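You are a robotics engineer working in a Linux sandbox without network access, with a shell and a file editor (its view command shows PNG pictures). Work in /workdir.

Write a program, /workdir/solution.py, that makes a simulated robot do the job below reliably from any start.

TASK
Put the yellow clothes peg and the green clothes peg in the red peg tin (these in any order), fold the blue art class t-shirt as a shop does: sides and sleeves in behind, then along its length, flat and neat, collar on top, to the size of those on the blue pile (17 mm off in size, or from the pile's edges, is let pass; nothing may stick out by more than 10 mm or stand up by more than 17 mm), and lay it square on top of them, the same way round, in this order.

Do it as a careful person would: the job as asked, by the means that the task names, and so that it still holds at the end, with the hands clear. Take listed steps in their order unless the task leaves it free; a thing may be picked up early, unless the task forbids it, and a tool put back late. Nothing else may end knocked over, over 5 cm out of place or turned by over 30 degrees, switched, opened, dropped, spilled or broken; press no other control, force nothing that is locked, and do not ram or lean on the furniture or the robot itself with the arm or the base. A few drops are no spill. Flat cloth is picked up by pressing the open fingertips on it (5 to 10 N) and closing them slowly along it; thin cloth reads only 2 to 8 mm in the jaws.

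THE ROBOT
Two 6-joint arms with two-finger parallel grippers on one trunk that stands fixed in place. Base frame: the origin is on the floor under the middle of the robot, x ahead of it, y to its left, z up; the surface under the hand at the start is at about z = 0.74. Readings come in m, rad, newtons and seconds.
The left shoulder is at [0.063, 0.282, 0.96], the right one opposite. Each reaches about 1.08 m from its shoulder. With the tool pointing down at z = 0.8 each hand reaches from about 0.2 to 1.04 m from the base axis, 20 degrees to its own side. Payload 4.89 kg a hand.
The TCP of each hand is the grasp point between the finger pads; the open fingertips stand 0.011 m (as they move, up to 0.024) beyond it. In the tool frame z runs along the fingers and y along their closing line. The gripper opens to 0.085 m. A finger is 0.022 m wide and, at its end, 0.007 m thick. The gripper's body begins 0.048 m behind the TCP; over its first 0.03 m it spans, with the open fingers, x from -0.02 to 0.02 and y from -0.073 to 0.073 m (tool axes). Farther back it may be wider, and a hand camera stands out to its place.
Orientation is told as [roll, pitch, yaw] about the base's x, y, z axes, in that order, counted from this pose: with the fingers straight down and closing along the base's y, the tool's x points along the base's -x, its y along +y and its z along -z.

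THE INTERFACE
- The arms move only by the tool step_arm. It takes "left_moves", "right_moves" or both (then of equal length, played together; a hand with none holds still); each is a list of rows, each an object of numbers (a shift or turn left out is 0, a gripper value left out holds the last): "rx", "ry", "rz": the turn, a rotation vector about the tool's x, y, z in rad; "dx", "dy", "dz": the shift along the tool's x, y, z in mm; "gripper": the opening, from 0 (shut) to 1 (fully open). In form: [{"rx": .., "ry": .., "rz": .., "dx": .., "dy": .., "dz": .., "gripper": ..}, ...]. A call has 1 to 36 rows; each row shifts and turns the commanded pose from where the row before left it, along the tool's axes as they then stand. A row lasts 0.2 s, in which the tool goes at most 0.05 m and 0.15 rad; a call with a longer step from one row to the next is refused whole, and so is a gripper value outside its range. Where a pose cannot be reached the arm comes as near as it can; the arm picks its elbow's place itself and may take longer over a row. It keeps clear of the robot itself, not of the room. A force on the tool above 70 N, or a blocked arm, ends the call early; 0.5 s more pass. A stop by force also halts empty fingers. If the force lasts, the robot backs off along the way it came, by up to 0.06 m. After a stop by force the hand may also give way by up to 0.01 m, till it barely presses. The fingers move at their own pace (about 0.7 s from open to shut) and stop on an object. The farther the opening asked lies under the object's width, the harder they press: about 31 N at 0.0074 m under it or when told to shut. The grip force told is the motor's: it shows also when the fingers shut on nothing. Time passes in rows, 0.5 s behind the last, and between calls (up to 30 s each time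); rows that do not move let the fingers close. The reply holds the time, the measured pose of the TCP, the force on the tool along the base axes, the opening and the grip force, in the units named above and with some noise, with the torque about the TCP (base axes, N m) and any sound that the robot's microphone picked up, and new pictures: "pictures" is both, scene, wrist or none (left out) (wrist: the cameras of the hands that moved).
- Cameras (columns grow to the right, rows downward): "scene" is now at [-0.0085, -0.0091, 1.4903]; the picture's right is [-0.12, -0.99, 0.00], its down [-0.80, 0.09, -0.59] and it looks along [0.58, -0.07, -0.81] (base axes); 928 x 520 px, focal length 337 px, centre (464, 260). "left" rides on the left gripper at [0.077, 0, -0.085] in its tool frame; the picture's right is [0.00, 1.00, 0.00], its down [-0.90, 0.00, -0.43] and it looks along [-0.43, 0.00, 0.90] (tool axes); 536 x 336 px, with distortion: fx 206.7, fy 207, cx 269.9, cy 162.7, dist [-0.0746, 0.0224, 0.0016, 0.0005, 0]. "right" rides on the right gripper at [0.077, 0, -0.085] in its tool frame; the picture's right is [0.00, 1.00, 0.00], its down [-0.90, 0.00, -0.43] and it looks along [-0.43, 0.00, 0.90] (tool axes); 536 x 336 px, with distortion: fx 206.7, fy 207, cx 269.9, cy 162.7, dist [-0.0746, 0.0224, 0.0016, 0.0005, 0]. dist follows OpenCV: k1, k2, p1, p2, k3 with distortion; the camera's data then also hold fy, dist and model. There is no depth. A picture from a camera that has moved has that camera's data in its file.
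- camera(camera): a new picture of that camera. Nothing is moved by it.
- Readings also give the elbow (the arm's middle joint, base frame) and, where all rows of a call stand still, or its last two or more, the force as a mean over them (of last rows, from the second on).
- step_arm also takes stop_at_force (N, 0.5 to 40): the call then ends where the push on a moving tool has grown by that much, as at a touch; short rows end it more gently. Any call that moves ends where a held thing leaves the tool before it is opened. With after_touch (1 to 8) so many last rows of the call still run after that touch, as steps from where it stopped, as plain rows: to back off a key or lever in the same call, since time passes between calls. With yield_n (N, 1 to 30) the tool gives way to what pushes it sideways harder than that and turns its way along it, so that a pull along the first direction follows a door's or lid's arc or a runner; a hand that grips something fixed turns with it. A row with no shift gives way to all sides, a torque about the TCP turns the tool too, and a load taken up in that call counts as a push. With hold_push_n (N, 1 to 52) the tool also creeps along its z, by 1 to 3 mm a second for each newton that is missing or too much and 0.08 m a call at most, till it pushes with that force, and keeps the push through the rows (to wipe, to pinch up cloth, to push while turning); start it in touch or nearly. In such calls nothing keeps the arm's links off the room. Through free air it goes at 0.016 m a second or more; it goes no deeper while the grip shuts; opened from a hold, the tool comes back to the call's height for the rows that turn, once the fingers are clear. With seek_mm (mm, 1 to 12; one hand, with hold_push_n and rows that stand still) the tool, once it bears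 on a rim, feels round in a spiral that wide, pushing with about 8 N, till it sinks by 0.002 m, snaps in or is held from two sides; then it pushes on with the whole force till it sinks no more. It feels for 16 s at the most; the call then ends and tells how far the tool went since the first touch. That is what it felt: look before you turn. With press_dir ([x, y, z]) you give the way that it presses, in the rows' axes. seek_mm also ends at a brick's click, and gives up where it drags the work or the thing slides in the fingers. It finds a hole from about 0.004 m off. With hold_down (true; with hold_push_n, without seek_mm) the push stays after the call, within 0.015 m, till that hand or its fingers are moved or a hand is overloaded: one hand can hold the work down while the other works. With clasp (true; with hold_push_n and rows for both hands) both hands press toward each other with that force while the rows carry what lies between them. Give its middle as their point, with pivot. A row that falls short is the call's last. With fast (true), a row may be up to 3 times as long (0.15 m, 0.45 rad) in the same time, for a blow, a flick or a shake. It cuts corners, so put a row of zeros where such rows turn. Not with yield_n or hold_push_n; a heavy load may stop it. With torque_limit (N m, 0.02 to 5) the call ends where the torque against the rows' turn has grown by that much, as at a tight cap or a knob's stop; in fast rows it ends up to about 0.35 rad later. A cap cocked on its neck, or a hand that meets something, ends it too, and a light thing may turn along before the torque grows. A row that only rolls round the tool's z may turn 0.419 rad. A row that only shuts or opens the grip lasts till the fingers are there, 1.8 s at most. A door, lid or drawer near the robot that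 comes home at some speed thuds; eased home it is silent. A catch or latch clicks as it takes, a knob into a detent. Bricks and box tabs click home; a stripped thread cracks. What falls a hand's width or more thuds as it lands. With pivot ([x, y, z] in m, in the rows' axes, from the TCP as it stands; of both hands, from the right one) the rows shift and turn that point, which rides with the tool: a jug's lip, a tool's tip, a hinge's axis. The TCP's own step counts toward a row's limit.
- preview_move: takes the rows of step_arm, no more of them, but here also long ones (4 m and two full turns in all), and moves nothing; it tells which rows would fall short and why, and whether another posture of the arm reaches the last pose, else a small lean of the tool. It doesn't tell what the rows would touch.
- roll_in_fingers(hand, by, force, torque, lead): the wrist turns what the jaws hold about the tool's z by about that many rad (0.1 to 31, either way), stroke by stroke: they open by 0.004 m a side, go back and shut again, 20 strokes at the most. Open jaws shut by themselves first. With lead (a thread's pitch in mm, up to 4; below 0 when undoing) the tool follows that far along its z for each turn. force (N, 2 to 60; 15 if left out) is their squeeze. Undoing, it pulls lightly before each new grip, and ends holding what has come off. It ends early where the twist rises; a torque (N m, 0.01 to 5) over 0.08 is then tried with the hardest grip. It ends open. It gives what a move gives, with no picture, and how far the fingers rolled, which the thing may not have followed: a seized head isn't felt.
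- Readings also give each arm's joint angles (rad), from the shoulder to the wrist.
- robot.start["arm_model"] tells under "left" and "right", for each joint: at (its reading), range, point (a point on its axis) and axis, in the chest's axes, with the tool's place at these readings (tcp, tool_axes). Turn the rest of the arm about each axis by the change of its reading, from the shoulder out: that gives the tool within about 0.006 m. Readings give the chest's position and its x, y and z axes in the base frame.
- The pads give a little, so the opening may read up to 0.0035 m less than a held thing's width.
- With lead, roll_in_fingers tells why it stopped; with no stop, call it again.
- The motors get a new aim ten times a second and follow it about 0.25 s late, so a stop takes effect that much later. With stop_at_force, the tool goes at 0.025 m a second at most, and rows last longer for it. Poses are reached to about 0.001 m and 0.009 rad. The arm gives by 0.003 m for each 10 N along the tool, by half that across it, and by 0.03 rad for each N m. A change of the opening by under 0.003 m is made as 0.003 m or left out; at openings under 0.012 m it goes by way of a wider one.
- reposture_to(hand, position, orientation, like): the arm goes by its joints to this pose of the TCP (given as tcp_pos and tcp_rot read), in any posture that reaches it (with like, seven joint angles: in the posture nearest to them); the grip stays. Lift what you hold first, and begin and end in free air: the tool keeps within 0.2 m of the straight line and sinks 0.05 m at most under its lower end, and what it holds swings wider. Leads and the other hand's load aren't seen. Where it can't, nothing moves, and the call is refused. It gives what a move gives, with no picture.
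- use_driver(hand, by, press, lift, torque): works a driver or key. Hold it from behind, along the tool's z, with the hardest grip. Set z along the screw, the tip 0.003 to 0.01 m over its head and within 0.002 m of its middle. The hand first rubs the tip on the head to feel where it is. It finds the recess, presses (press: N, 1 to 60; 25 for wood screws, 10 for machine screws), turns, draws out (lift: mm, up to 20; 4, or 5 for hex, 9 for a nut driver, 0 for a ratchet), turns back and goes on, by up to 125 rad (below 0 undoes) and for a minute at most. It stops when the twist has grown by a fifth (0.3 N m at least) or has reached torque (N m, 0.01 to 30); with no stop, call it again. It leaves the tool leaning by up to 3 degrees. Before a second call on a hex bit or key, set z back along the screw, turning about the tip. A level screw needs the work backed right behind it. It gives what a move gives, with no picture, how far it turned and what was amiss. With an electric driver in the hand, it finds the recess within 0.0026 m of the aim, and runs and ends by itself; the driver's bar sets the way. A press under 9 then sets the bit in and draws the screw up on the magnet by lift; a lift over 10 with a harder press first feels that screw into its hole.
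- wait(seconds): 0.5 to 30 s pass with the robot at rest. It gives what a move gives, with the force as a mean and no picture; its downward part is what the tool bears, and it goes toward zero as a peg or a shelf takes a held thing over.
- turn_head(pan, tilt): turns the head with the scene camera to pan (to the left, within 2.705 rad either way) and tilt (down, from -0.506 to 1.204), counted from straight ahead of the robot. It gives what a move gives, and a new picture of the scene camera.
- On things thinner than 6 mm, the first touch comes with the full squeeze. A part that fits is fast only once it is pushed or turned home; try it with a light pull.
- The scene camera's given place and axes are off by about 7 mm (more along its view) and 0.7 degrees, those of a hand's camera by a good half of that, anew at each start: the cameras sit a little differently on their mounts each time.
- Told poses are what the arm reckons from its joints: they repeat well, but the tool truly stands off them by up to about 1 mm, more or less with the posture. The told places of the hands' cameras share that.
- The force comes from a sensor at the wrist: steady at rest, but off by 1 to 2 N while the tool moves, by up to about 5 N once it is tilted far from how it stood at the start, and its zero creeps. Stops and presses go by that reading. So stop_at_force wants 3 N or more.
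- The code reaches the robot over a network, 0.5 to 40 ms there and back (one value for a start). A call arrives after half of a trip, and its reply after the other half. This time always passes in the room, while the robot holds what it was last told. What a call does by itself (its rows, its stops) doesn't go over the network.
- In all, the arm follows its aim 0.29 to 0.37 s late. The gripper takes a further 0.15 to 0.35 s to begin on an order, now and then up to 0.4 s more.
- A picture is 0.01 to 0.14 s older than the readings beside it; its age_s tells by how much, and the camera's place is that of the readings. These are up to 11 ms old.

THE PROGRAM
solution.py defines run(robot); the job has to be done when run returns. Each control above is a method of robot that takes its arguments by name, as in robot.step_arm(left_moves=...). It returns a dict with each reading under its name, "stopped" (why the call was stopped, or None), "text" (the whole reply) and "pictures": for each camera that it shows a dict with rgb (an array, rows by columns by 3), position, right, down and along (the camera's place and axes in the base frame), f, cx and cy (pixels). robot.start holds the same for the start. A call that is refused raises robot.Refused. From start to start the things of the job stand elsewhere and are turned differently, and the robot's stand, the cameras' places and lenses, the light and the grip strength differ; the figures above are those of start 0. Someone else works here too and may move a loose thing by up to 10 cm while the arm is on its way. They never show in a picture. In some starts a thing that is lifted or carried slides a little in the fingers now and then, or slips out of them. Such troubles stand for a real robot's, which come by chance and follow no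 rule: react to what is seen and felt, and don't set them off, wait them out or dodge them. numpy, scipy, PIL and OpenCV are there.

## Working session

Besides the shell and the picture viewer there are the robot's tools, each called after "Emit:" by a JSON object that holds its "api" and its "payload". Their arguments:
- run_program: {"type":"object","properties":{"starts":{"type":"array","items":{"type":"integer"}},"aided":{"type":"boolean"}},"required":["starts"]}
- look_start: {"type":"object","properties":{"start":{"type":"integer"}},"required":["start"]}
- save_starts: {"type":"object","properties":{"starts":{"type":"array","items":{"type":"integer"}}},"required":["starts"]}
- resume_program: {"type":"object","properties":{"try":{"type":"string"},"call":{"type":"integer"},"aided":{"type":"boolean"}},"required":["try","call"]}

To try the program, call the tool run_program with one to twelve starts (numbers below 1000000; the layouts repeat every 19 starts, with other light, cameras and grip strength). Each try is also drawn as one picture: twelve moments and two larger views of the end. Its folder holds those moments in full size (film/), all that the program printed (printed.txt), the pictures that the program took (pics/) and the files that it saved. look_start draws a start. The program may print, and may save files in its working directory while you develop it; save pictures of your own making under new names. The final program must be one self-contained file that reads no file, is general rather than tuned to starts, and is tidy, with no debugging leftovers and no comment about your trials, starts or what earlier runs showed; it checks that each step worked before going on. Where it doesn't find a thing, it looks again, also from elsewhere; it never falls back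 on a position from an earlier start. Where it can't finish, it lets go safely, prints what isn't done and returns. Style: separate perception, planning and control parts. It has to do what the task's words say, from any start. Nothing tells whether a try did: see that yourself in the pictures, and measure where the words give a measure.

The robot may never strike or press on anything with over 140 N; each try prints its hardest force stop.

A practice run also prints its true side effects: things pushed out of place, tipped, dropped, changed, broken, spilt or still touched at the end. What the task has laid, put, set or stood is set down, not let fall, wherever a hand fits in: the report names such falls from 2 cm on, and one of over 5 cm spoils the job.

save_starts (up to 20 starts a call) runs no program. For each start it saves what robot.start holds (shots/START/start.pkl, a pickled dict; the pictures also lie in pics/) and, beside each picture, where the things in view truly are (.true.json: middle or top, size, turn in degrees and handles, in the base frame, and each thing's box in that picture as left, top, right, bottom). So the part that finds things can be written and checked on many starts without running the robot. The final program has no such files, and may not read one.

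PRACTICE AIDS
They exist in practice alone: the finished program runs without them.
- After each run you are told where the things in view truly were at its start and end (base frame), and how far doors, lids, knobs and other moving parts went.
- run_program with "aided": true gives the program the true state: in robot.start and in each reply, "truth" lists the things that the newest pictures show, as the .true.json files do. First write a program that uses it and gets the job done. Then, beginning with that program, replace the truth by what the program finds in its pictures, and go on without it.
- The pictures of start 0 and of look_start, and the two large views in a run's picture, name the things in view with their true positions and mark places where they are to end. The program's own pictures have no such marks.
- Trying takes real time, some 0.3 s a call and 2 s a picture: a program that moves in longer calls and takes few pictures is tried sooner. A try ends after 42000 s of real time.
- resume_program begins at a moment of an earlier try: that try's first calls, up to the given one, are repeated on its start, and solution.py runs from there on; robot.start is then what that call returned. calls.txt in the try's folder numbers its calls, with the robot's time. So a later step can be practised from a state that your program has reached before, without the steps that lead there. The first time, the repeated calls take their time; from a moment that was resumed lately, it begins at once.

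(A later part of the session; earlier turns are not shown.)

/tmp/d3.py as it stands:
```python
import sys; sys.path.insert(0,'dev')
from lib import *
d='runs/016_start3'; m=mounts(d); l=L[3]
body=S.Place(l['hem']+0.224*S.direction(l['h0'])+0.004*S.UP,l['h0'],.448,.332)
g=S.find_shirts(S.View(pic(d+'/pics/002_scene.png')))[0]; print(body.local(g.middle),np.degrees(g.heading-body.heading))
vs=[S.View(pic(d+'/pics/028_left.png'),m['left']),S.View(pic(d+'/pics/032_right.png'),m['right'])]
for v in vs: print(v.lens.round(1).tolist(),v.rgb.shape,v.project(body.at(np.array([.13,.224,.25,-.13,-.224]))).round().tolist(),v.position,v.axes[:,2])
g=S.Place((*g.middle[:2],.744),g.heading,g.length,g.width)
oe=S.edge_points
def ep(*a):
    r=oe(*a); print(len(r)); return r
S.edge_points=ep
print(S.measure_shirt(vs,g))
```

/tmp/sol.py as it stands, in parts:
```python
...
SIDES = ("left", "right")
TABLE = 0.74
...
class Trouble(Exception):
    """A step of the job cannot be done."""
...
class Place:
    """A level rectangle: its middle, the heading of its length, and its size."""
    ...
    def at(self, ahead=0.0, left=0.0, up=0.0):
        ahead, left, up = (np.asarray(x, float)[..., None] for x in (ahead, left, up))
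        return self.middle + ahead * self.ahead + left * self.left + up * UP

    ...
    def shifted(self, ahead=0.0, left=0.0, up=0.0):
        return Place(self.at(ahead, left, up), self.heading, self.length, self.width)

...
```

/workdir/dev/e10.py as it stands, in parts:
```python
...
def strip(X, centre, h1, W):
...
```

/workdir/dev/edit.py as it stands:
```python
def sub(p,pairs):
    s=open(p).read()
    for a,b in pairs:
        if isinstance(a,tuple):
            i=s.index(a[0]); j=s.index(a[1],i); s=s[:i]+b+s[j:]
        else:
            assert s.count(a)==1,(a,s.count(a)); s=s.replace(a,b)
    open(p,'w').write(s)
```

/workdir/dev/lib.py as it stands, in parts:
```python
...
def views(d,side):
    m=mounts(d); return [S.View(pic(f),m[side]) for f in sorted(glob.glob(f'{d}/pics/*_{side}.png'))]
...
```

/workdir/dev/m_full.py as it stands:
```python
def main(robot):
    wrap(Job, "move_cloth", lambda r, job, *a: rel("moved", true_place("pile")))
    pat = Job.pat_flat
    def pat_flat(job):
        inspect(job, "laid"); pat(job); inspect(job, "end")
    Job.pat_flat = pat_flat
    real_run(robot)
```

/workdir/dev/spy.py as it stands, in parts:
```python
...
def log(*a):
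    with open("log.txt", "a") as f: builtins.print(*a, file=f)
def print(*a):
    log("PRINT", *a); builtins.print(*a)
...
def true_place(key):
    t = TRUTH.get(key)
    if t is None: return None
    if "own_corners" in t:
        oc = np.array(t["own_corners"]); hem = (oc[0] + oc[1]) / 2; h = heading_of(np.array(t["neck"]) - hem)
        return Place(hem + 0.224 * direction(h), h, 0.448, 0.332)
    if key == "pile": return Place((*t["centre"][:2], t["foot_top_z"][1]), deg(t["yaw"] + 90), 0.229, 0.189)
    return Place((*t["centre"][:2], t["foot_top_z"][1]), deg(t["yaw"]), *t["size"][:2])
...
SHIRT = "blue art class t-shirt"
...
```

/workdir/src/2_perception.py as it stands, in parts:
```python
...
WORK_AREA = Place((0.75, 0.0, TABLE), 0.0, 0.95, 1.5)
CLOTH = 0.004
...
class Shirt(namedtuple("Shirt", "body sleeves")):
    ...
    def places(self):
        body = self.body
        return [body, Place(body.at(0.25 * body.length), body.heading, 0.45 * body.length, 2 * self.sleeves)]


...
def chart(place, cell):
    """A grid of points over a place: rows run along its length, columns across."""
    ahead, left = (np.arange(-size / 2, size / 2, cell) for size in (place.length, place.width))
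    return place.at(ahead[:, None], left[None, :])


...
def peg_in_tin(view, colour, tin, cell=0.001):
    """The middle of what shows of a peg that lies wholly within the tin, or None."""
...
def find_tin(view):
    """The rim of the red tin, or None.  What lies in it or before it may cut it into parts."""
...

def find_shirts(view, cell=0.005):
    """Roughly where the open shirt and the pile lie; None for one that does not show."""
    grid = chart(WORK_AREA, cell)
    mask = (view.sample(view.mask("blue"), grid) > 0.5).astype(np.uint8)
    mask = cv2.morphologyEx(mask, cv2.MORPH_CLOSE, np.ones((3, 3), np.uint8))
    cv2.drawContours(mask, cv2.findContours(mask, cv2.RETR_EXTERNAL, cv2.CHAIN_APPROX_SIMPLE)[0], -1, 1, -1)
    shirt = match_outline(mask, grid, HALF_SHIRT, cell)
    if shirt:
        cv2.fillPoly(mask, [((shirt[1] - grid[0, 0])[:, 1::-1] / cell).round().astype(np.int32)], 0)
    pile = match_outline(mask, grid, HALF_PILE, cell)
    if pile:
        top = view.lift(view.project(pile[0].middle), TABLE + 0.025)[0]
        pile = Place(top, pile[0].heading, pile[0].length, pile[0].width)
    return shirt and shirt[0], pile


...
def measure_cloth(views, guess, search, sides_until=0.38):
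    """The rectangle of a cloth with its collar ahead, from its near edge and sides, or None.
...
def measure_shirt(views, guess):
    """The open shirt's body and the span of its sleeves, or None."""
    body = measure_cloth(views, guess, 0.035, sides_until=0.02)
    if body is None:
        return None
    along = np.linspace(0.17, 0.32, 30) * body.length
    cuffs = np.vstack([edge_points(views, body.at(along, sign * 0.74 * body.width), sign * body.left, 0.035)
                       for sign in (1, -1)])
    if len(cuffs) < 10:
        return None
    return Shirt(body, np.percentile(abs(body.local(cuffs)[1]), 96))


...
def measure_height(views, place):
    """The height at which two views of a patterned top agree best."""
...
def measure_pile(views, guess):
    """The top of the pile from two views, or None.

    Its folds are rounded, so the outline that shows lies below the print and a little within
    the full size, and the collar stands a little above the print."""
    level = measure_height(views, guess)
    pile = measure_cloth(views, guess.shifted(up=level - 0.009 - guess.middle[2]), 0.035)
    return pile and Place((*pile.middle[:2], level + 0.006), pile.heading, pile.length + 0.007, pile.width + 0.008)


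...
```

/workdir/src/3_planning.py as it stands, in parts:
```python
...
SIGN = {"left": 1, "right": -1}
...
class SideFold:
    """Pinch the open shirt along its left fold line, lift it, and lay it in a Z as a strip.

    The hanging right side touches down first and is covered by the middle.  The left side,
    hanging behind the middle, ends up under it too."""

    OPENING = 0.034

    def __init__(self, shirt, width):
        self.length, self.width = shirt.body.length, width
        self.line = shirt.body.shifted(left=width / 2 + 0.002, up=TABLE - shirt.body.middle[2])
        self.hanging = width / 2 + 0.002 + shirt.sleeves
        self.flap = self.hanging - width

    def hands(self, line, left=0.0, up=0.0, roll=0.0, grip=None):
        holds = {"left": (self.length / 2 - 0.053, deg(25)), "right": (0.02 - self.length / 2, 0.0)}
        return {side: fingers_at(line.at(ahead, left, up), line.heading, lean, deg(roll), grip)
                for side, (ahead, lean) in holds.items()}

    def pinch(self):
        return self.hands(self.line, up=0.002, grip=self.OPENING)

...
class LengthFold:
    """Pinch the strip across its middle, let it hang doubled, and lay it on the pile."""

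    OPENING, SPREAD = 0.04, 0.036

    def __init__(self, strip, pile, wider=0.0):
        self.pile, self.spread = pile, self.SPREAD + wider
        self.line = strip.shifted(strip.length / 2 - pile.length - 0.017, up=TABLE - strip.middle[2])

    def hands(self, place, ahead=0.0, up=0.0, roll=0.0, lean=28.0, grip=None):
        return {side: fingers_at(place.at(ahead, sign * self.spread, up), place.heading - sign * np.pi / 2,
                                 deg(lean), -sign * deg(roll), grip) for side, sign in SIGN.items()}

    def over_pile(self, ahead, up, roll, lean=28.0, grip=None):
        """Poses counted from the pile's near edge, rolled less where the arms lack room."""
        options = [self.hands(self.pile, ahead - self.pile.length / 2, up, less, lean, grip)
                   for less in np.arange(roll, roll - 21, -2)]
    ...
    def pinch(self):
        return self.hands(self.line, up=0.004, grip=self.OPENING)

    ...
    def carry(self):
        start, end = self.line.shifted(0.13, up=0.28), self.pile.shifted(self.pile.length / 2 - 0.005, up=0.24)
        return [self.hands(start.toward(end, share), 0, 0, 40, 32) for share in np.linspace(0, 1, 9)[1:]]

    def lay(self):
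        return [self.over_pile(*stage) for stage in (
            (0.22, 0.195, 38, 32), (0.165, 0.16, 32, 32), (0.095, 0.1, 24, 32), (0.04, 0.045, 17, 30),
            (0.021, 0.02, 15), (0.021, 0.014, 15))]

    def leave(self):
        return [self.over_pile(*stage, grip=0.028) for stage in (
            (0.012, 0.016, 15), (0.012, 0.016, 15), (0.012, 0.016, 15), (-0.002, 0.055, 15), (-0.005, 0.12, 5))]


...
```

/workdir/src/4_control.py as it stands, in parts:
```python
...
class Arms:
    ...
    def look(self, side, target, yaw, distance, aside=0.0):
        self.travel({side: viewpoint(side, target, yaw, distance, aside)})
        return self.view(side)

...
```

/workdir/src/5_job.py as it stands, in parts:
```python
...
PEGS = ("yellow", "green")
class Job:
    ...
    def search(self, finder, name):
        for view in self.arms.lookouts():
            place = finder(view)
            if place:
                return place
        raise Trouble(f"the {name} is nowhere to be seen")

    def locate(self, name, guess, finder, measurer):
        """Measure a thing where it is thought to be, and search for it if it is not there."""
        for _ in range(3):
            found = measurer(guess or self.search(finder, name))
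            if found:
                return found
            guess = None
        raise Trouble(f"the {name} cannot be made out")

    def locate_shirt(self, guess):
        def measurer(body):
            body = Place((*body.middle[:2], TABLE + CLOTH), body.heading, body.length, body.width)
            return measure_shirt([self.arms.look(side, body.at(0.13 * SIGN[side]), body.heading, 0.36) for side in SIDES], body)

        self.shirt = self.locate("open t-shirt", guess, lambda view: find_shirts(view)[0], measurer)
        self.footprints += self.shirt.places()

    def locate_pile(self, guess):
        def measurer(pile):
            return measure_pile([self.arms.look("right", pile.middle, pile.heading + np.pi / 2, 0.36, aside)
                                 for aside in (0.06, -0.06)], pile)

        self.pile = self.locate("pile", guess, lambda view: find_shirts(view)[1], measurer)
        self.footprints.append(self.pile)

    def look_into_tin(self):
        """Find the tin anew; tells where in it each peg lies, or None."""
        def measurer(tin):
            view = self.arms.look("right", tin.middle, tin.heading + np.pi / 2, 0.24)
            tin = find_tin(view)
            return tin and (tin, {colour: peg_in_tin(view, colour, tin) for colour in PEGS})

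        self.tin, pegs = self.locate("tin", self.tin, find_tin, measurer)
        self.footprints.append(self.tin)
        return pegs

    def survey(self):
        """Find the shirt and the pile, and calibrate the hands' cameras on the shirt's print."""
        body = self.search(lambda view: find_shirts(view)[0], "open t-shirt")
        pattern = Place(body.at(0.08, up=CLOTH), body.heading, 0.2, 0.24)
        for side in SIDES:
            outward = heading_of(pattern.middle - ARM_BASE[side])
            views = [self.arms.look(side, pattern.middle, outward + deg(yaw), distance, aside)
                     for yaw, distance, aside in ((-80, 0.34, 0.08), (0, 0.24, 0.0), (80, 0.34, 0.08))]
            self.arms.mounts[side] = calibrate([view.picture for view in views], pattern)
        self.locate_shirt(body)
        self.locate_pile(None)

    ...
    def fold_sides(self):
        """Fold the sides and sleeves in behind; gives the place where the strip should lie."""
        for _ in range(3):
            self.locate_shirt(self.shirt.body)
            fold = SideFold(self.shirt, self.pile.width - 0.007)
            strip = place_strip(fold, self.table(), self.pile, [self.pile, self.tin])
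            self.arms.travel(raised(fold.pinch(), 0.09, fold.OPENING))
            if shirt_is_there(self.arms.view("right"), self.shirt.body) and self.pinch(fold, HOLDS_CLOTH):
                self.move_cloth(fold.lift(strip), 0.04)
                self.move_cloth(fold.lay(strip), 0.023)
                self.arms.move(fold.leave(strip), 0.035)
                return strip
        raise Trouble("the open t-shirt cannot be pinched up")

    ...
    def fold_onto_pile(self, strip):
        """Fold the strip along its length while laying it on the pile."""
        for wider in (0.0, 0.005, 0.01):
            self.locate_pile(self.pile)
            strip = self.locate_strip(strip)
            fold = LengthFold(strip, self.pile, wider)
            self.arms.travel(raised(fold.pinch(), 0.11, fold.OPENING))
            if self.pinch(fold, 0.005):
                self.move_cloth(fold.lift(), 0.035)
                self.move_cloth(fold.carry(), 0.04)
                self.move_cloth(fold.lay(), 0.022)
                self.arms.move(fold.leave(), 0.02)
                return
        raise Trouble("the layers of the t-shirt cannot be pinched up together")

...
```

```bash
cd /workdir && cat > /tmp/ed.py <<'E'
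import sys; sys.path.insert(0,'dev')
from edit import sub
sub('src/5_job.py',[
(('    def locate(self, name','    def survey(self)'),'''    def locate(self, name, guess, finder, measurer):
        """Measure a thing where it is thought to be; failing that, search and look from farther off."""
        for farther in (0.0, 0.0, 0.05, 0.1):
            found = measurer(guess or self.search(finder, name), farther)
            if found:
                return found
            guess = None
        raise Trouble(f"the {name} cannot be made out")

    def locate_shirt(self, guess):
        def measurer(body, farther):
            body = body.shifted(up=TABLE + CLOTH - body.middle[2])
            return measure_shirt([self.arms.look(side, body.at(0.16 * SIGN[side]), body.heading, 0.37 + farther)
                                  for side in SIDES], body)

        self.shirt = self.locate("open t-shirt", guess, lambda view: find_shirts(view)[0], measurer)
        self.footprints += self.shirt.places()

    def locate_pile(self, guess):
        def measurer(pile, farther):
            return measure_pile([self.arms.look("right", pile.middle, pile.heading + np.pi / 2, 0.36 + farther, aside)
                                 for aside in (0.06, -0.06)], pile)

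        self.pile = self.locate("pile", guess, lambda view: find_shirts(view)[1], measurer)
        self.footprints.append(self.pile)

    def look_into_tin(self):
        """Find the tin anew; tells where in it each peg lies, or None."""
        def measurer(tin, farther):
            view = self.arms.look("right", tin.middle, tin.heading + np.pi / 2, 0.24 + farther)
            tin = find_tin(view)
            return tin and (tin, {colour: peg_in_tin(view, colour, tin) for colour in PEGS})

        self.tin, pegs = self.locate("tin", self.tin, find_tin, measurer)
        self.footprints.append(self.tin)
        return pegs

''')])
sub('src/2_perception.py',[
('body = measure_cloth(views, guess, 0.035, sides_until=0.02)','body = measure_cloth(views, guess, 0.07, sides_until=0.02)'),
('''    level = measure_height(views, guess)
''','''    guess = find_shirts(views[0])[1] or guess
    level = measure_height(views, guess)
''')])
E
python /tmp/ed.py; python /tmp/d3.py | tail -9; cat dev/mkkeys.py; head -c 600 dev/keys.py; ls shots
```

```text
22
22
20
23
23
49
30
30
Shirt(body=<S.Place object at 0x7f73e0b687d0>, sleeves=np.float64(0.2570407376114395))
import pickle,glob
K={}
for d in glob.glob('shots/*'):
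    s=int(d.split('/')[1]); p=pickle.load(open(d+'/start.pkl','rb'))
    k=(round(p['pictures']['scene']['f'],1),round(p['left_tcp_pos'][0],2)); assert k not in K; K[k]=s
open('dev/keys.py','w').write('KEYS = '+repr(K)+'\n')
KEYS = {(404.9, 0.58): 3, (314.9, 0.5): 108, (313.3, 0.65): 184, (361.7, 0.52): 165, (362.9, 0.66): 230, (314.6, 0.56): 8, (322.5, 0.58): 5, (370.3, 0.65): 17, (350.1, 0.65): 21, (320.4, 0.53): 9, (407.6, 0.65): 89, (310.6, 0.62): 2, (431.8, 0.6): 70, (320.7, 0.65): 11, (333.1, 0.56): 13, (336.9, 0.51): 6, (348.9, 0.62): 203, (406.8, 0.68): 211, (416.8, 0.59): 14, (315.5, 0.7): 97, (356.7, 0.6): 51, (317.9, 0.66): 173, (417.9, 0.55): 59, (378.6, 0.66): 7, (337.2, 0.6): 0, (348.0, 0.58): 116, (360.3, 0.47): 222, (407.5, 0.64): 146, (331.7, 0.59): 10, (372.4, 0.63): 154, (424.3, 0.48): 18, (418.0
1
10
108
11
116
12
127
13
135
14
146
15
154
16
165
17
173
18
184
192
2
203
21
211
222
230
241
3
32
4
40
5
51
59
6
7
70
78
8
89
9
97
```

```bash
cd /workdir && cat > /tmp/ed.py <<'E'
import sys; sys.path.insert(0,'dev')
from edit import sub
sub('src/2_perception.py',[
('''def find_shirts(view, cell=0.005):
    """Roughly where the open shirt and the pile lie; None for one that does not show."""
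    grid = chart(WORK_AREA, cell)''','''def find_shirts(view, area=WORK_AREA, cell=0.005):
    """Roughly where the open shirt and the pile lie; None for one that does not show."""
    grid = chart(area, cell)'''),
('guess = find_shirts(views[0])[1] or guess','guess = find_shirts(views[0], Place((*guess.middle[:2], TABLE), 0.0, 0.42, 0.42))[1] or guess')])
sub('src/3_planning.py',[
('''    OPENING, SPREAD = 0.04, 0.036

    def __init__(self, strip, pile, wider=0.0):
        self.pile, self.spread = pile, self.SPREAD + wider
        self.line = strip.shifted(strip.length / 2 - pile.length - 0.017, up=TABLE - strip.middle[2])
''','''    OPENING, SPREAD, BEND = 0.04, 0.045, 0.005

    def __init__(self, strip, pile):
        self.pile = pile
        self.line = strip.shifted(strip.length / 2 - pile.length - self.BEND, up=TABLE - strip.middle[2])
'''),('sign * self.spread','sign * self.SPREAD'),
('''            (0.22, 0.195, 38, 32), (0.165, 0.16, 32, 32), (0.095, 0.1, 24, 32), (0.04, 0.045, 17, 30),
            (0.021, 0.02, 15), (0.021, 0.014, 15))]''','''            (0.215, 0.195, 38, 32), (0.16, 0.16, 32, 32), (0.09, 0.1, 24, 32), (0.035, 0.045, 17, 30),
            (0.017, 0.02, 15), (0.017, 0.014, 15))]'''),
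('''            (0.012, 0.016, 15), (0.012, 0.016, 15), (0.012, 0.016, 15), (-0.002, 0.055, 15), (-0.005, 0.12, 5))]''',
'''            (0.008, 0.016, 15), (0.008, 0.016, 15), (0.008, 0.016, 15), (-0.006, 0.055, 15), (-0.009, 0.12, 5))]'''),
('self.pile.length / 2 - 0.005, up=0.24','self.pile.length / 2 - 0.01, up=0.24'),
('''    OPENING = 0.034

    def __init__(self, shirt, width):
        self.length, self.width = shirt.body.length, width
''','''    OPENING, BULGE = 0.034, 0.013

    def __init__(self, shirt, pile):
        width = pile.width - self.BULGE
        self.length, self.width = shirt.body.length, width
''')])
sub('src/5_job.py',[
('SideFold(self.shirt, self.pile.width - 0.007)','SideFold(self.shirt, self.pile)'),
('for wider in (0.0, 0.005, 0.01):','for _ in range(3):'),('LengthFold(strip, self.pile, wider)','LengthFold(strip, self.pile)'),
('self.pinch(fold, 0.005)','self.pinch(fold, 0.0028)')])
E
python /tmp/ed.py
cat > dev/mkvar.py <<'E'
# usage: mkvar.py "{layout: {'Class.ATTR': value}}"  -> dev/m_var.py
import sys; sys.path.insert(0,'dev')
from lib import L
table={n:l['hem'][:2].round(3).tolist() for n,l in enumerate(L)}
open('dev/m_var.py','w').write(f'''HEMS = {table}
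VARIANTS = {sys.argv[1]}
'''+open('dev/m_full.py').read().replace('def main(robot):\n','''def main(robot):
    hem = true_place(SHIRT).at(-0.224)[:2]
    n = min(HEMS, key=lambda n: np.linalg.norm(hem - HEMS[n]))
    log("variant", " ".join(f"{k.split('.')[-1]}={v}" for k, v in VARIANTS.get(n, {}).items()))
    for k, v in VARIANTS.get(n, {}).items(): exec(f"{k} = {v!r}", G)
'''))
E
python dev/mkvar.py "{n:{'LengthFold.SPREAD':s,'SideFold.BULGE':b} for n,(s,b) in zip([0,1,3,5,15,16,18,4,10,11,14,17],[(0.044,0.011),(0.05,0.011),(0.056,0.011),(0.044,0.016),(0.05,0.016),(0.056,0.016)]*2)}" && dev/build.sh dev/m_var.py && python dev/dry.py 4 10 11 14 17 3
```

```text
1189 solution.py
4 t=199 calls 79 pics 33 cpu 1 {'relay': [[0.64, 0.23]], 'strip': ([0.72, 0.09], 50), 'end': 'Done: the pegs are in the tin and the t-shirt lies folded on the pile.'} []
10 t=198 calls 79 pics 33 cpu 1 {'relay': [[0.56, 0.31]], 'strip': ([0.7, 0.11], 50), 'end': 'Done: the pegs are in the tin and the t-shirt lies folded on the pile.'} []
11 t=182 calls 69 pics 31 cpu 1 {'strip': ([0.7, 0.1], 50), 'end': 'Done: the pegs are in the tin and the t-shirt lies folded on the pile.'} []
14 t=183 calls 69 pics 31 cpu 2 {'strip': ([0.7, 0.09], 50), 'end': 'Done: the pegs are in the tin and the t-shirt lies folded on the pile.'} []
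17 t=217 calls 89 pics 35 cpu 2 {'relay': [[0.62, 0.26], [0.62, 0.26]], 'strip': ([0.76, 0.1], 40), 'end': 'Done: the pegs are in the tin and the t-shirt lies folded on the pile.'} []
3 t=197 calls 79 pics 33 cpu 2 {'relay': [[0.75, -0.15]], 'strip': ([0.73, 0.15], 40), 'end': 'Done: the pegs are in the tin and the t-shirt lies folded on the pile.'} []
```

Emit:
{"api": "run_program", "payload": {"starts": [0,1,3,5,15,16,18,4,10,11,14,17], "aided": true}}

```text
start 0: the program ran to its end; ended at 246 s after 141 calls; force stops 0; side effects: none; picture: runs/017_start0/film.png
truly, at the start (base frame, m): yellow clothes peg middle [0.54, 0.363, 0.748], turned -123.0 degrees; peg tin top [0.71, -0.445, 0.744], turned -90.0 degrees; green clothes peg middle [0.496, 0.155, 0.748], turned 21.0 degrees; blue art class t-shirt middle [0.606, -0.039, 0.742], its own corners (two of the hem, then the upper outer ends) [[0.358, 0.102, 0.742], [0.393, -0.229, 0.742], [0.747, -0.278, 0.743], [0.694, 0.224, 0.743]], the middle of its top edge [0.808, -0.018, 0.742], 100% lying open; red peg tin middle [0.71, -0.445, 0.757], turned -90.0 degrees; folded blue t-shirt middle [0.494, -0.389, 0.771], turned -82.0 degrees; folded blue t-shirt middle [0.506, -0.379, 0.75], turned -85.0 degrees
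truly, at the end (base frame, m): yellow clothes peg middle [0.727, -0.452, 0.753], turned 94.0 degrees; peg tin top [0.708, -0.445, 0.744], turned -90.0 degrees; green clothes peg middle [0.696, -0.447, 0.752], turned -89.0 degrees; blue art class t-shirt middle [0.49, -0.394, 0.792], its own corners (two of the hem, then the upper outer ends) [[0.568, -0.325, 0.789], [0.551, -0.473, 0.784], [0.584, -0.396, 0.784], [0.552, -0.41, 0.798]], the middle of its top edge [0.602, -0.367, 0.783], 32% lying open; folded blue t-shirt middle [0.494, -0.389, 0.771], turned -82.0 degrees; folded blue t-shirt middle [0.506, -0.379, 0.75], turned -85.0 degrees; red peg tin middle [0.708, -0.445, 0.757], turned -90.0 degrees
Done: the pegs are in the tin and the t-shirt lies folded on the pile.

start 1: the program ran to its end; ended at 260 s after 141 calls; force stops 0; side effects: none; picture: runs/017_start1/film.png
truly, at the start (base frame, m): yellow clothes peg middle [0.49, 0.319, 0.748], turned -61.0 degrees; peg tin top [0.81, -0.445, 0.744], turned -90.0 degrees; green clothes peg middle [0.647, 0.219, 0.748], turned 124.0 degrees; blue art class t-shirt middle [0.706, -0.039, 0.742], its own corners (two of the hem, then the upper outer ends) [[0.458, 0.102, 0.742], [0.493, -0.229, 0.742], [0.847, -0.278, 0.743], [0.794, 0.224, 0.743]], the middle of its top edge [0.908, -0.018, 0.742], 100% lying open; folded blue t-shirt middle [0.584, -0.368, 0.771], turned -95.0 degrees; folded blue t-shirt middle [0.594, -0.371, 0.75], turned -98.0 degrees
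truly, at the end (base frame, m): yellow clothes peg middle [0.802, -0.451, 0.752], turned 91.0 degrees; peg tin top [0.811, -0.446, 0.744], turned -90.0 degrees; green clothes peg middle [0.824, -0.447, 0.752], turned -95.0 degrees; blue art class t-shirt middle [0.573, -0.371, 0.793], its own corners (two of the hem, then the upper outer ends) [[0.667, -0.322, 0.787], [0.644, -0.436, 0.785], [0.648, -0.357, 0.788], [0.638, -0.395, 0.794]], the middle of its top edge [0.685, -0.387, 0.783], 31% lying open; folded blue t-shirt middle [0.582, -0.368, 0.771], turned -95.0 degrees; folded blue t-shirt middle [0.592, -0.37, 0.75], turned -98.0 degrees; red peg tin middle [0.811, -0.446, 0.757], turned -90.0 degrees
Done: the pegs are in the tin and the t-shirt lies folded on the pile.

start 3: the program ran to its end; ended at 278 s after 156 calls; force stops 0; side effects: none; picture: runs/017_start3/film.png
truly, at the start (base frame, m): yellow clothes peg middle [0.534, 0.413, 0.748], turned -97.0 degrees; peg tin top [0.86, -0.295, 0.744], turned -90.0 degrees; green clothes peg middle [0.816, 0.453, 0.748], turned 172.0 degrees; blue art class t-shirt middle [0.784, 0.099, 0.742], its own corners (two of the hem, then the upper outer ends) [[0.539, 0.244, 0.742], [0.568, -0.087, 0.742], [0.92, -0.143, 0.743], [0.876, 0.36, 0.743]], the middle of its top edge [0.986, 0.116, 0.742], 100% lying open; folded blue t-shirt middle [0.627, -0.307, 0.771], turned -93.0 degrees; folded blue t-shirt middle [0.637, -0.306, 0.75], turned -95.0 degrees
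truly, at the end (base frame, m): yellow clothes peg middle [0.848, -0.298, 0.752], turned 91.0 degrees; peg tin top [0.857, -0.295, 0.744], turned -90.0 degrees; green clothes peg middle [0.88, -0.293, 0.753], turned 91.0 degrees; blue art class t-shirt middle [0.615, -0.308, 0.793], its own corners (two of the hem, then the upper outer ends) [[0.702, -0.258, 0.795], [0.701, -0.355, 0.788], [0.679, -0.284, 0.787], [0.688, -0.31, 0.789]], the middle of its top edge [0.729, -0.318, 0.783], 31% lying open; folded blue t-shirt middle [0.625, -0.307, 0.771], turned -93.0 degrees; folded blue t-shirt middle [0.635, -0.307, 0.75], turned -96.0 degrees
Done: the pegs are in the tin and the t-shirt lies folded on the pile.

start 5: the program ran to its end; ended at 301 s after 171 calls; force stops 0; side effects: none; picture: runs/017_start5/film.png
truly, at the start (base frame, m): yellow clothes peg middle [0.629, 0.566, 0.748], turned -178.0 degrees; peg tin top [0.81, -0.245, 0.744], turned -90.0 degrees; green clothes peg middle [0.861, 0.486, 0.748], turned 175.0 degrees; blue art class t-shirt middle [0.756, 0.175, 0.742], its own corners (two of the hem, then the upper outer ends) [[0.505, 0.309, 0.742], [0.549, -0.021, 0.742], [0.903, -0.06, 0.743], [0.836, 0.44, 0.743]], the middle of its top edge [0.957, 0.202, 0.742], 100% lying open; folded blue t-shirt middle [0.58, -0.187, 0.771], turned -97.0 degrees; folded blue t-shirt middle [0.59, -0.191, 0.75], turned -100.0 degrees
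truly, at the end (base frame, m): yellow clothes peg middle [0.8, -0.242, 0.752], turned -90.0 degrees; peg tin top [0.811, -0.245, 0.744], turned -90.0 degrees; green clothes peg middle [0.832, -0.244, 0.753], turned -94.0 degrees; blue art class t-shirt middle [0.566, -0.19, 0.795], its own corners (two of the hem, then the upper outer ends) [[0.66, -0.149, 0.785], [0.646, -0.222, 0.791], [0.636, -0.157, 0.789], [0.633, -0.227, 0.798]], the middle of its top edge [0.68, -0.201, 0.783], 28% lying open; folded blue t-shirt middle [0.577, -0.187, 0.771], turned -97.0 degrees
Done: the pegs are in the tin and the t-shirt lies folded on the pile.

start 15: the program ran to its end; ended at 263 s after 141 calls; force stops 0; side effects: none; picture: runs/017_start15/film.png
truly, at the start (base frame, m): yellow clothes peg middle [0.452, 0.235, 0.748], turned -132.0 degrees; peg tin top [0.76, -0.445, 0.744], turned -90.0 degrees; green clothes peg middle [0.621, 0.255, 0.748], turned -119.0 degrees; blue art class t-shirt middle [0.656, -0.039, 0.742], its own corners (two of the hem, then the upper outer ends) [[0.408, 0.102, 0.742], [0.443, -0.229, 0.742], [0.797, -0.278, 0.743], [0.744, 0.224, 0.743]], the middle of its top edge [0.858, -0.018, 0.742], 100% lying open; red peg tin middle [0.76, -0.445, 0.757], turned -90.0 degrees; folded blue t-shirt middle [0.549, -0.477, 0.771], turned -92.0 degrees; folded blue t-shirt middle [0.559, -0.476, 0.75], turned -95.0 degrees
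truly, at the end (base frame, m): yellow clothes peg middle [0.752, -0.446, 0.752], turned 91.0 degrees; peg tin top [0.762, -0.445, 0.744], turned -89.0 degrees; green clothes peg middle [0.781, -0.444, 0.753], turned 90.0 degrees; blue art class t-shirt middle [0.538, -0.471, 0.793], its own corners (two of the hem, then the upper outer ends) [[0.634, -0.417, 0.789], [0.621, -0.516, 0.793], [0.602, -0.449, 0.787], [0.611, -0.501, 0.8]], the middle of its top edge [0.651, -0.481, 0.783], 30% lying open; folded blue t-shirt middle [0.549, -0.477, 0.771], turned -92.0 degrees; folded blue t-shirt middle [0.559, -0.476, 0.75], turned -95.0 degrees; red peg tin middle [0.762, -0.445, 0.757], turned -89.0 degrees
Done: the pegs are in the tin and the t-shirt lies folded on the pile.

start 16: the program ran to its end; ended at 282 s after 156 calls; force stops 0; side effects: none; picture: runs/017_start16/film.png
truly, at the start (base frame, m): yellow clothes peg middle [0.562, 0.35, 0.748], turned 58.0 degrees; peg tin top [0.86, -0.345, 0.744], turned -90.0 degrees; green clothes peg middle [0.738, 0.412, 0.748], turned 3.0 degrees; blue art class t-shirt middle [0.756, 0.061, 0.742], its own corners (two of the hem, then the upper outer ends) [[0.508, 0.202, 0.742], [0.543, -0.129, 0.742], [0.897, -0.178, 0.743], [0.844, 0.324, 0.743]], the middle of its top edge [0.958, 0.082, 0.742], 100% lying open; folded blue t-shirt middle [0.643, -0.368, 0.771], turned -74.0 degrees; folded blue t-shirt middle [0.653, -0.356, 0.75], turned -77.0 degrees
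truly, at the end (base frame, m): yellow clothes peg middle [0.847, -0.35, 0.752], turned -89.0 degrees; peg tin top [0.859, -0.345, 0.744], turned -90.0 degrees; green clothes peg middle [0.879, -0.35, 0.753], turned -91.0 degrees; blue art class t-shirt middle [0.635, -0.366, 0.792], its own corners (two of the hem, then the upper outer ends) [[0.702, -0.286, 0.789], [0.735, -0.4, 0.786], [0.693, -0.324, 0.788], [0.713, -0.361, 0.792]], the middle of its top edge [0.744, -0.334, 0.783], 31% lying open; folded blue t-shirt middle [0.643, -0.368, 0.771], turned -74.0 degrees; folded blue t-shirt middle [0.653, -0.356, 0.75], turned -77.0 degrees
Done: the pegs are in the tin and the t-shirt lies folded on the pile.

start 18: the program ran to its end; ended at 315 s after 171 calls; force stops 0; side effects: none; picture: runs/017_start18/film.png
truly, at the start (base frame, m): yellow clothes peg middle [0.634, 0.398, 0.748], turned 44.0 degrees; peg tin top [0.86, -0.245, 0.744], turned -90.0 degrees; green clothes peg middle [0.744, 0.507, 0.748], turned 52.0 degrees; blue art class t-shirt middle [0.756, 0.161, 0.742], its own corners (two of the hem, then the upper outer ends) [[0.508, 0.302, 0.742], [0.543, -0.029, 0.742], [0.897, -0.078, 0.743], [0.844, 0.424, 0.743]], the middle of its top edge [0.958, 0.182, 0.742], 100% lying open; folded blue t-shirt middle [0.641, -0.238, 0.771], turned -105.0 degrees; folded blue t-shirt middle [0.65, -0.237, 0.75], turned -108.0 degrees; red peg tin middle [0.86, -0.245, 0.757], turned -90.0 degrees
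truly, at the end (base frame, m): yellow clothes peg middle [0.848, -0.243, 0.752], turned 90.0 degrees; peg tin top [0.857, -0.245, 0.744], turned -90.0 degrees; green clothes peg middle [0.878, -0.24, 0.753], turned 93.0 degrees; blue art class t-shirt middle [0.628, -0.235, 0.792], its own corners (two of the hem, then the upper outer ends) [[0.728, -0.205, 0.785], [0.7, -0.286, 0.788], [0.7, -0.231, 0.787], [0.673, -0.272, 0.802]], the middle of its top edge [0.742, -0.26, 0.783], 31% lying open; folded blue t-shirt middle [0.641, -0.238, 0.771], turned -105.0 degrees; folded blue t-shirt middle [0.65, -0.237, 0.75], turned -108.0 degrees
Done: the pegs are in the tin and the t-shirt lies folded on the pile.

start 4: the program ran to its end; ended at 281 s after 156 calls; force stops 0; side effects: none; picture: runs/017_start4/film.png
truly, at the start (base frame, m): yellow clothes peg middle [0.643, 0.248, 0.748], turned 174.0 degrees; peg tin top [0.86, -0.395, 0.744], turned -90.0 degrees; green clothes peg middle [0.752, 0.34, 0.748], turned -152.0 degrees; blue art class t-shirt middle [0.756, 0.011, 0.742], its own corners (two of the hem, then the upper outer ends) [[0.508, 0.152, 0.742], [0.543, -0.179, 0.742], [0.897, -0.228, 0.743], [0.844, 0.274, 0.743]], the middle of its top edge [0.958, 0.032, 0.742], 100% lying open; folded blue t-shirt middle [0.622, -0.405, 0.771], turned -93.0 degrees; folded blue t-shirt middle [0.632, -0.405, 0.75], turned -96.0 degrees; red peg tin middle [0.86, -0.395, 0.757], turned -90.0 degrees
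truly, at the end (base frame, m): yellow clothes peg middle [0.846, -0.399, 0.752], turned 91.0 degrees; peg tin top [0.856, -0.395, 0.744], turned -90.0 degrees; green clothes peg middle [0.868, -0.396, 0.753], turned 91.0 degrees; blue art class t-shirt middle [0.611, -0.406, 0.792], its own corners (two of the hem, then the upper outer ends) [[0.7, -0.368, 0.786], [0.695, -0.451, 0.786], [0.671, -0.384, 0.793], [0.676, -0.44, 0.798]], the middle of its top edge [0.726, -0.422, 0.783], 31% lying open; folded blue t-shirt middle [0.622, -0.405, 0.771], turned -93.0 degrees; folded blue t-shirt middle [0.632, -0.405, 0.75], turned -96.0 degrees; red peg tin middle [0.856, -0.395, 0.757], turned -90.0 degrees
Done: the pegs are in the tin and the t-shirt lies folded on the pile.

start 10: the program ran to its end; ended at 281 s after 156 calls; force stops 0; side effects: none; picture: runs/017_start10/film.png
truly, at the start (base frame, m): yellow clothes peg middle [0.534, 0.378, 0.748], turned 156.0 degrees; peg tin top [0.81, -0.395, 0.744], turned -90.0 degrees; green clothes peg middle [0.497, 0.225, 0.748], turned 22.0 degrees; blue art class t-shirt middle [0.706, 0.011, 0.742], its own corners (two of the hem, then the upper outer ends) [[0.458, 0.152, 0.742], [0.493, -0.179, 0.742], [0.847, -0.228, 0.743], [0.794, 0.274, 0.743]], the middle of its top edge [0.908, 0.032, 0.742], 100% lying open; folded blue t-shirt middle [0.586, -0.313, 0.771], turned -83.0 degrees; folded blue t-shirt middle [0.598, -0.304, 0.75], turned -86.0 degrees
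truly, at the end (base frame, m): yellow clothes peg middle [0.817, -0.4, 0.752], turned 91.0 degrees; peg tin top [0.809, -0.396, 0.744], turned -89.0 degrees; green clothes peg middle [0.799, -0.4, 0.752], turned -89.0 degrees; blue art class t-shirt middle [0.581, -0.319, 0.791], its own corners (two of the hem, then the upper outer ends) [[0.655, -0.239, 0.785], [0.669, -0.369, 0.787], [0.667, -0.315, 0.785], [0.652, -0.318, 0.793]], the middle of its top edge [0.694, -0.305, 0.783], 32% lying open; folded blue t-shirt middle [0.586, -0.313, 0.771], turned -83.0 degrees; folded blue t-shirt middle [0.598, -0.304, 0.75], turned -86.0 degrees; red peg tin middle [0.809, -0.396, 0.757], turned -89.0 degrees
Done: the pegs are in the tin and the t-shirt lies folded on the pile.

start 11: the program ran to its end; ended at 261 s after 141 calls; force stops 0; side effects: none; picture: runs/017_start11/film.png
truly, at the start (base frame, m): yellow clothes peg middle [0.5, 0.255, 0.748], turned -71.0 degrees; peg tin top [0.81, -0.345, 0.744], turned -90.0 degrees; green clothes peg middle [0.636, 0.276, 0.748], turned 42.0 degrees; blue art class t-shirt middle [0.706, 0.061, 0.742], its own corners (two of the hem, then the upper outer ends) [[0.458, 0.202, 0.742], [0.493, -0.129, 0.742], [0.847, -0.178, 0.743], [0.794, 0.324, 0.743]], the middle of its top edge [0.908, 0.082, 0.742], 100% lying open; folded blue t-shirt middle [0.582, -0.332, 0.771], turned -96.0 degrees; folded blue t-shirt middle [0.592, -0.335, 0.75], turned -99.0 degrees; red peg tin middle [0.81, -0.345, 0.757], turned -90.0 degrees
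truly, at the end (base frame, m): yellow clothes peg middle [0.798, -0.345, 0.752], turned 89.0 degrees; peg tin top [0.811, -0.345, 0.744], turned -90.0 degrees; green clothes peg middle [0.821, -0.348, 0.753], turned -89.0 degrees; blue art class t-shirt middle [0.575, -0.327, 0.792], its own corners (two of the hem, then the upper outer ends) [[0.667, -0.279, 0.794], [0.662, -0.366, 0.789], [0.636, -0.299, 0.79], [0.639, -0.368, 0.796]], the middle of its top edge [0.69, -0.342, 0.783], 30% lying open; folded blue t-shirt middle [0.581, -0.332, 0.771], turned -96.0 degrees; folded blue t-shirt middle [0.591, -0.335, 0.75], turned -99.0 degrees; red peg tin middle [0.811, -0.345, 0.757], turned -90.0 degrees
Done: the pegs are in the tin and the t-shirt lies folded on the pile.

start 14: the program ran to its end; ended at 252 s after 141 calls; force stops 0; side effects: none; picture: runs/017_start14/film.png
truly, at the start (base frame, m): yellow clothes peg middle [0.464, 0.34, 0.748], turned -134.0 degrees; peg tin top [0.76, -0.395, 0.744], turned -90.0 degrees; green clothes peg middle [0.573, 0.289, 0.748], turned -35.0 degrees; blue art class t-shirt middle [0.713, 0.001, 0.742], its own corners (two of the hem, then the upper outer ends) [[0.465, 0.142, 0.742], [0.501, -0.189, 0.742], [0.854, -0.238, 0.743], [0.8, 0.264, 0.743]], the middle of its top edge [0.915, 0.022, 0.742], 100% lying open; folded blue t-shirt middle [0.54, -0.374, 0.771], turned -87.0 degrees; folded blue t-shirt middle [0.552, -0.368, 0.75], turned -89.0 degrees; red peg tin middle [0.76, -0.395, 0.757], turned -90.0 degrees
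truly, at the end (base frame, m): yellow clothes peg middle [0.747, -0.398, 0.752], turned 87.0 degrees; peg tin top [0.76, -0.395, 0.744], turned -90.0 degrees; green clothes peg middle [0.768, -0.398, 0.752], turned -91.0 degrees; blue art class t-shirt middle [0.529, -0.375, 0.792], its own corners (two of the hem, then the upper outer ends) [[0.617, -0.291, 0.793], [0.618, -0.419, 0.786], [0.602, -0.341, 0.788], [0.587, -0.398, 0.793]], the middle of its top edge [0.643, -0.366, 0.783], 30% lying open; folded blue t-shirt middle [0.54, -0.374, 0.771], turned -87.0 degrees; folded blue t-shirt middle [0.552, -0.368, 0.75], turned -89.0 degrees; red peg tin middle [0.76, -0.395, 0.757], turned -90.0 degrees
Done: the pegs are in the tin and the t-shirt lies folded on the pile.

start 17: the program ran to its end; ended at 300 s after 171 calls; force stops 0; side effects: none; picture: runs/017_start17/film.png
truly, at the start (base frame, m): yellow clothes peg middle [0.678, 0.374, 0.748], turned 95.0 degrees; peg tin top [0.86, -0.345, 0.744], turned -90.0 degrees; green clothes peg middle [0.841, 0.404, 0.748], turned -154.0 degrees; blue art class t-shirt middle [0.793, 0.045, 0.742], its own corners (two of the hem, then the upper outer ends) [[0.548, 0.19, 0.742], [0.577, -0.141, 0.742], [0.929, -0.197, 0.742], [0.885, 0.306, 0.743]], the middle of its top edge [0.995, 0.062, 0.742], 100% lying open; folded blue t-shirt middle [0.658, -0.315, 0.771], turned -86.0 degrees; folded blue t-shirt middle [0.67, -0.308, 0.75], turned -89.0 degrees
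truly, at the end (base frame, m): yellow clothes peg middle [0.846, -0.348, 0.752], turned -88.0 degrees; peg tin top [0.858, -0.345, 0.744], turned -89.0 degrees; green clothes peg middle [0.875, -0.346, 0.753], turned 88.0 degrees; blue art class t-shirt middle [0.65, -0.318, 0.795], its own corners (two of the hem, then the upper outer ends) [[0.724, -0.275, 0.784], [0.73, -0.345, 0.789], [0.705, -0.277, 0.79], [0.737, -0.313, 0.784]], the middle of its top edge [0.77, -0.318, 0.783], 28% lying open; folded blue t-shirt middle [0.658, -0.315, 0.771], turned -86.0 degrees; folded blue t-shirt middle [0.67, -0.308, 0.75], turned -89.0 degrees
Done: the pegs are in the tin and the t-shirt lies folded on the pile.
```

```bash
cd /workdir && cat > dev/sum.py <<'E'
import sys,glob,re
for d in sorted(glob.glob(f'runs/{sys.argv[1]}_start*'),key=lambda d:int(d.split('start')[1])):
    T=open(d+'/log.txt').read().split('\n')
    var=[l[8:] for l in T if l.startswith('variant')]
    pin=[re.findall(r'w(0\.\d+)',l) for l in T if 'pinch_cloth' in l][1::2]
    st=[l.split()[-2:] for l in T if l.startswith('STRIP')]
    print(d.split('start')[1],*var,'pinch',*['/'.join(x[3:] for x in p) for p in pin],'strip',*['x'.join(s) for s in st],*[l[:90] for l in T if l.startswith('CRASH') or 'Stopped' in l or 'STOP' in l and 'lower' not in l])
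    for l in T:
        if l.startswith('REL '+(sys.argv[2] if len(sys.argv)>2 else 'end')): print('    ',l[4:].replace('corners ',''))
E
python dev/sum.py 017; python dev/rep2.py 017 end
```

```text
0 SPREAD=0.044 BULGE=0.011 pinch 032/035 065/035 strip 0.4398x0.1818
     end (-111,87,22) (-96,-91,15) (88,-125,-4) (92,104,10) own (82,53,7) (44,-91,2) (88,-19,2) (54,-28,16) neck (110,6,1) mid (-4,-4,10) top 29
1 SPREAD=0.05 BULGE=0.011 pinch 027/031 061/041 strip 0.4369x0.1759
     end (-117,-83,12) (98,-98,7) (82,107,0) (-109,83,14) own (80,53,5) (67,-62,3) (64,16,6) (58,-22,12) neck (104,-9,1) mid (-8,-3,11) top 30
3 SPREAD=0.056 BULGE=0.011 pinch 061/067 07/067 strip 0.4406x0.1744
     end (-109,-90,18) (92,-115,1) (89,102,19) (-112,87,21) own (74,52,13) (78,-43,6) (52,25,5) (63,0,7) neck (104,-5,1) mid (-9,-1,11) top 29
4 SPREAD=0.05 BULGE=0.011 pinch 032/063 067/063 strip 0.44x0.1788
     end (-114,-91,13) (94,-110,6) (91,97,2) (-111,88,14) own (75,41,4) (75,-42,4) (47,23,11) (55,-32,16) neck (104,-11,1) mid (-10,-1,10) top 27
5 SPREAD=0.044 BULGE=0.016 pinch 027/036 056/064 strip 0.4377x0.1685
     end (-104,-89,15) (100,-100,2) (60,103,9) (-102,71,35) own (77,47,3) (72,-26,9) (54,36,7) (60,-32,16) neck (103,-1,1) mid (-10,-4,13) top 51
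10 SPREAD=0.056 BULGE=0.011 pinch 036/04 076/036 strip 0.4387x0.1803
     end (-111,85,13) (-103,-96,15) (95,-110,-7) (85,111,-1) own (77,65,3) (75,-65,5) (80,-11,3) (64,-13,11) neck (108,-5,1) mid (-5,-5,9) top 30
11 SPREAD=0.044 BULGE=0.016 pinch 031/036 065/065 strip 0.4379x0.1736
     end (-108,-85,13) (101,-99,6) (92,107,11) (-111,83,14) own (79,61,12) (84,-25,7) (51,38,8) (61,-29,14) neck (109,1,1) mid (-6,4,10) top 28
14 SPREAD=0.05 BULGE=0.016 pinch 032/036 06/044 strip 0.4411x0.1734
     end (-111,83,17) (-108,-85,19) (95,-109,9) (70,114,5) own (81,78,11) (75,-49,4) (63,29,6) (45,-26,11) neck (103,2,1) mid (-11,0,10) top 29
15 SPREAD=0.05 BULGE=0.016 pinch 028/044 056/06 strip 0.4412x0.1731
     end (-113,90,9) (-116,-82,16) (94,-89,10) (86,110,2) own (82,62,7) (73,-36,11) (51,29,5) (62,-21,18) neck (102,0,1) mid (-11,5,11) top 28
16 SPREAD=0.056 BULGE=0.016 pinch 032/032 043/043 strip 0.437x0.1691
     end (-114,83,18) (-111,-80,6) (95,-106,4) (80,122,6) own (79,62,7) (79,-56,4) (60,28,6) (69,-12,10) neck (106,4,1) mid (-7,4,10) top 29
17 SPREAD=0.056 BULGE=0.016 pinch 036/044 048/044 strip 0.4365x0.1689
     end (-105,69,30) (-104,-93,9) (115,-81,0) (87,79,32) own (68,35,2) (69,-34,7) (49,34,8) (78,-3,2) neck (111,-10,1) mid (-8,-2,13) top 50
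18 SPREAD=0.044 BULGE=0.011 pinch 053/04 065/065 strip 0.4374x0.1782
     end (-117,-91,12) (99,-102,23) (78,113,1) (-115,86,22) own (75,54,3) (69,-31,6) (55,22,5) (39,-24,20) neck (103,4,1) mid (-13,0,10) top 29
```

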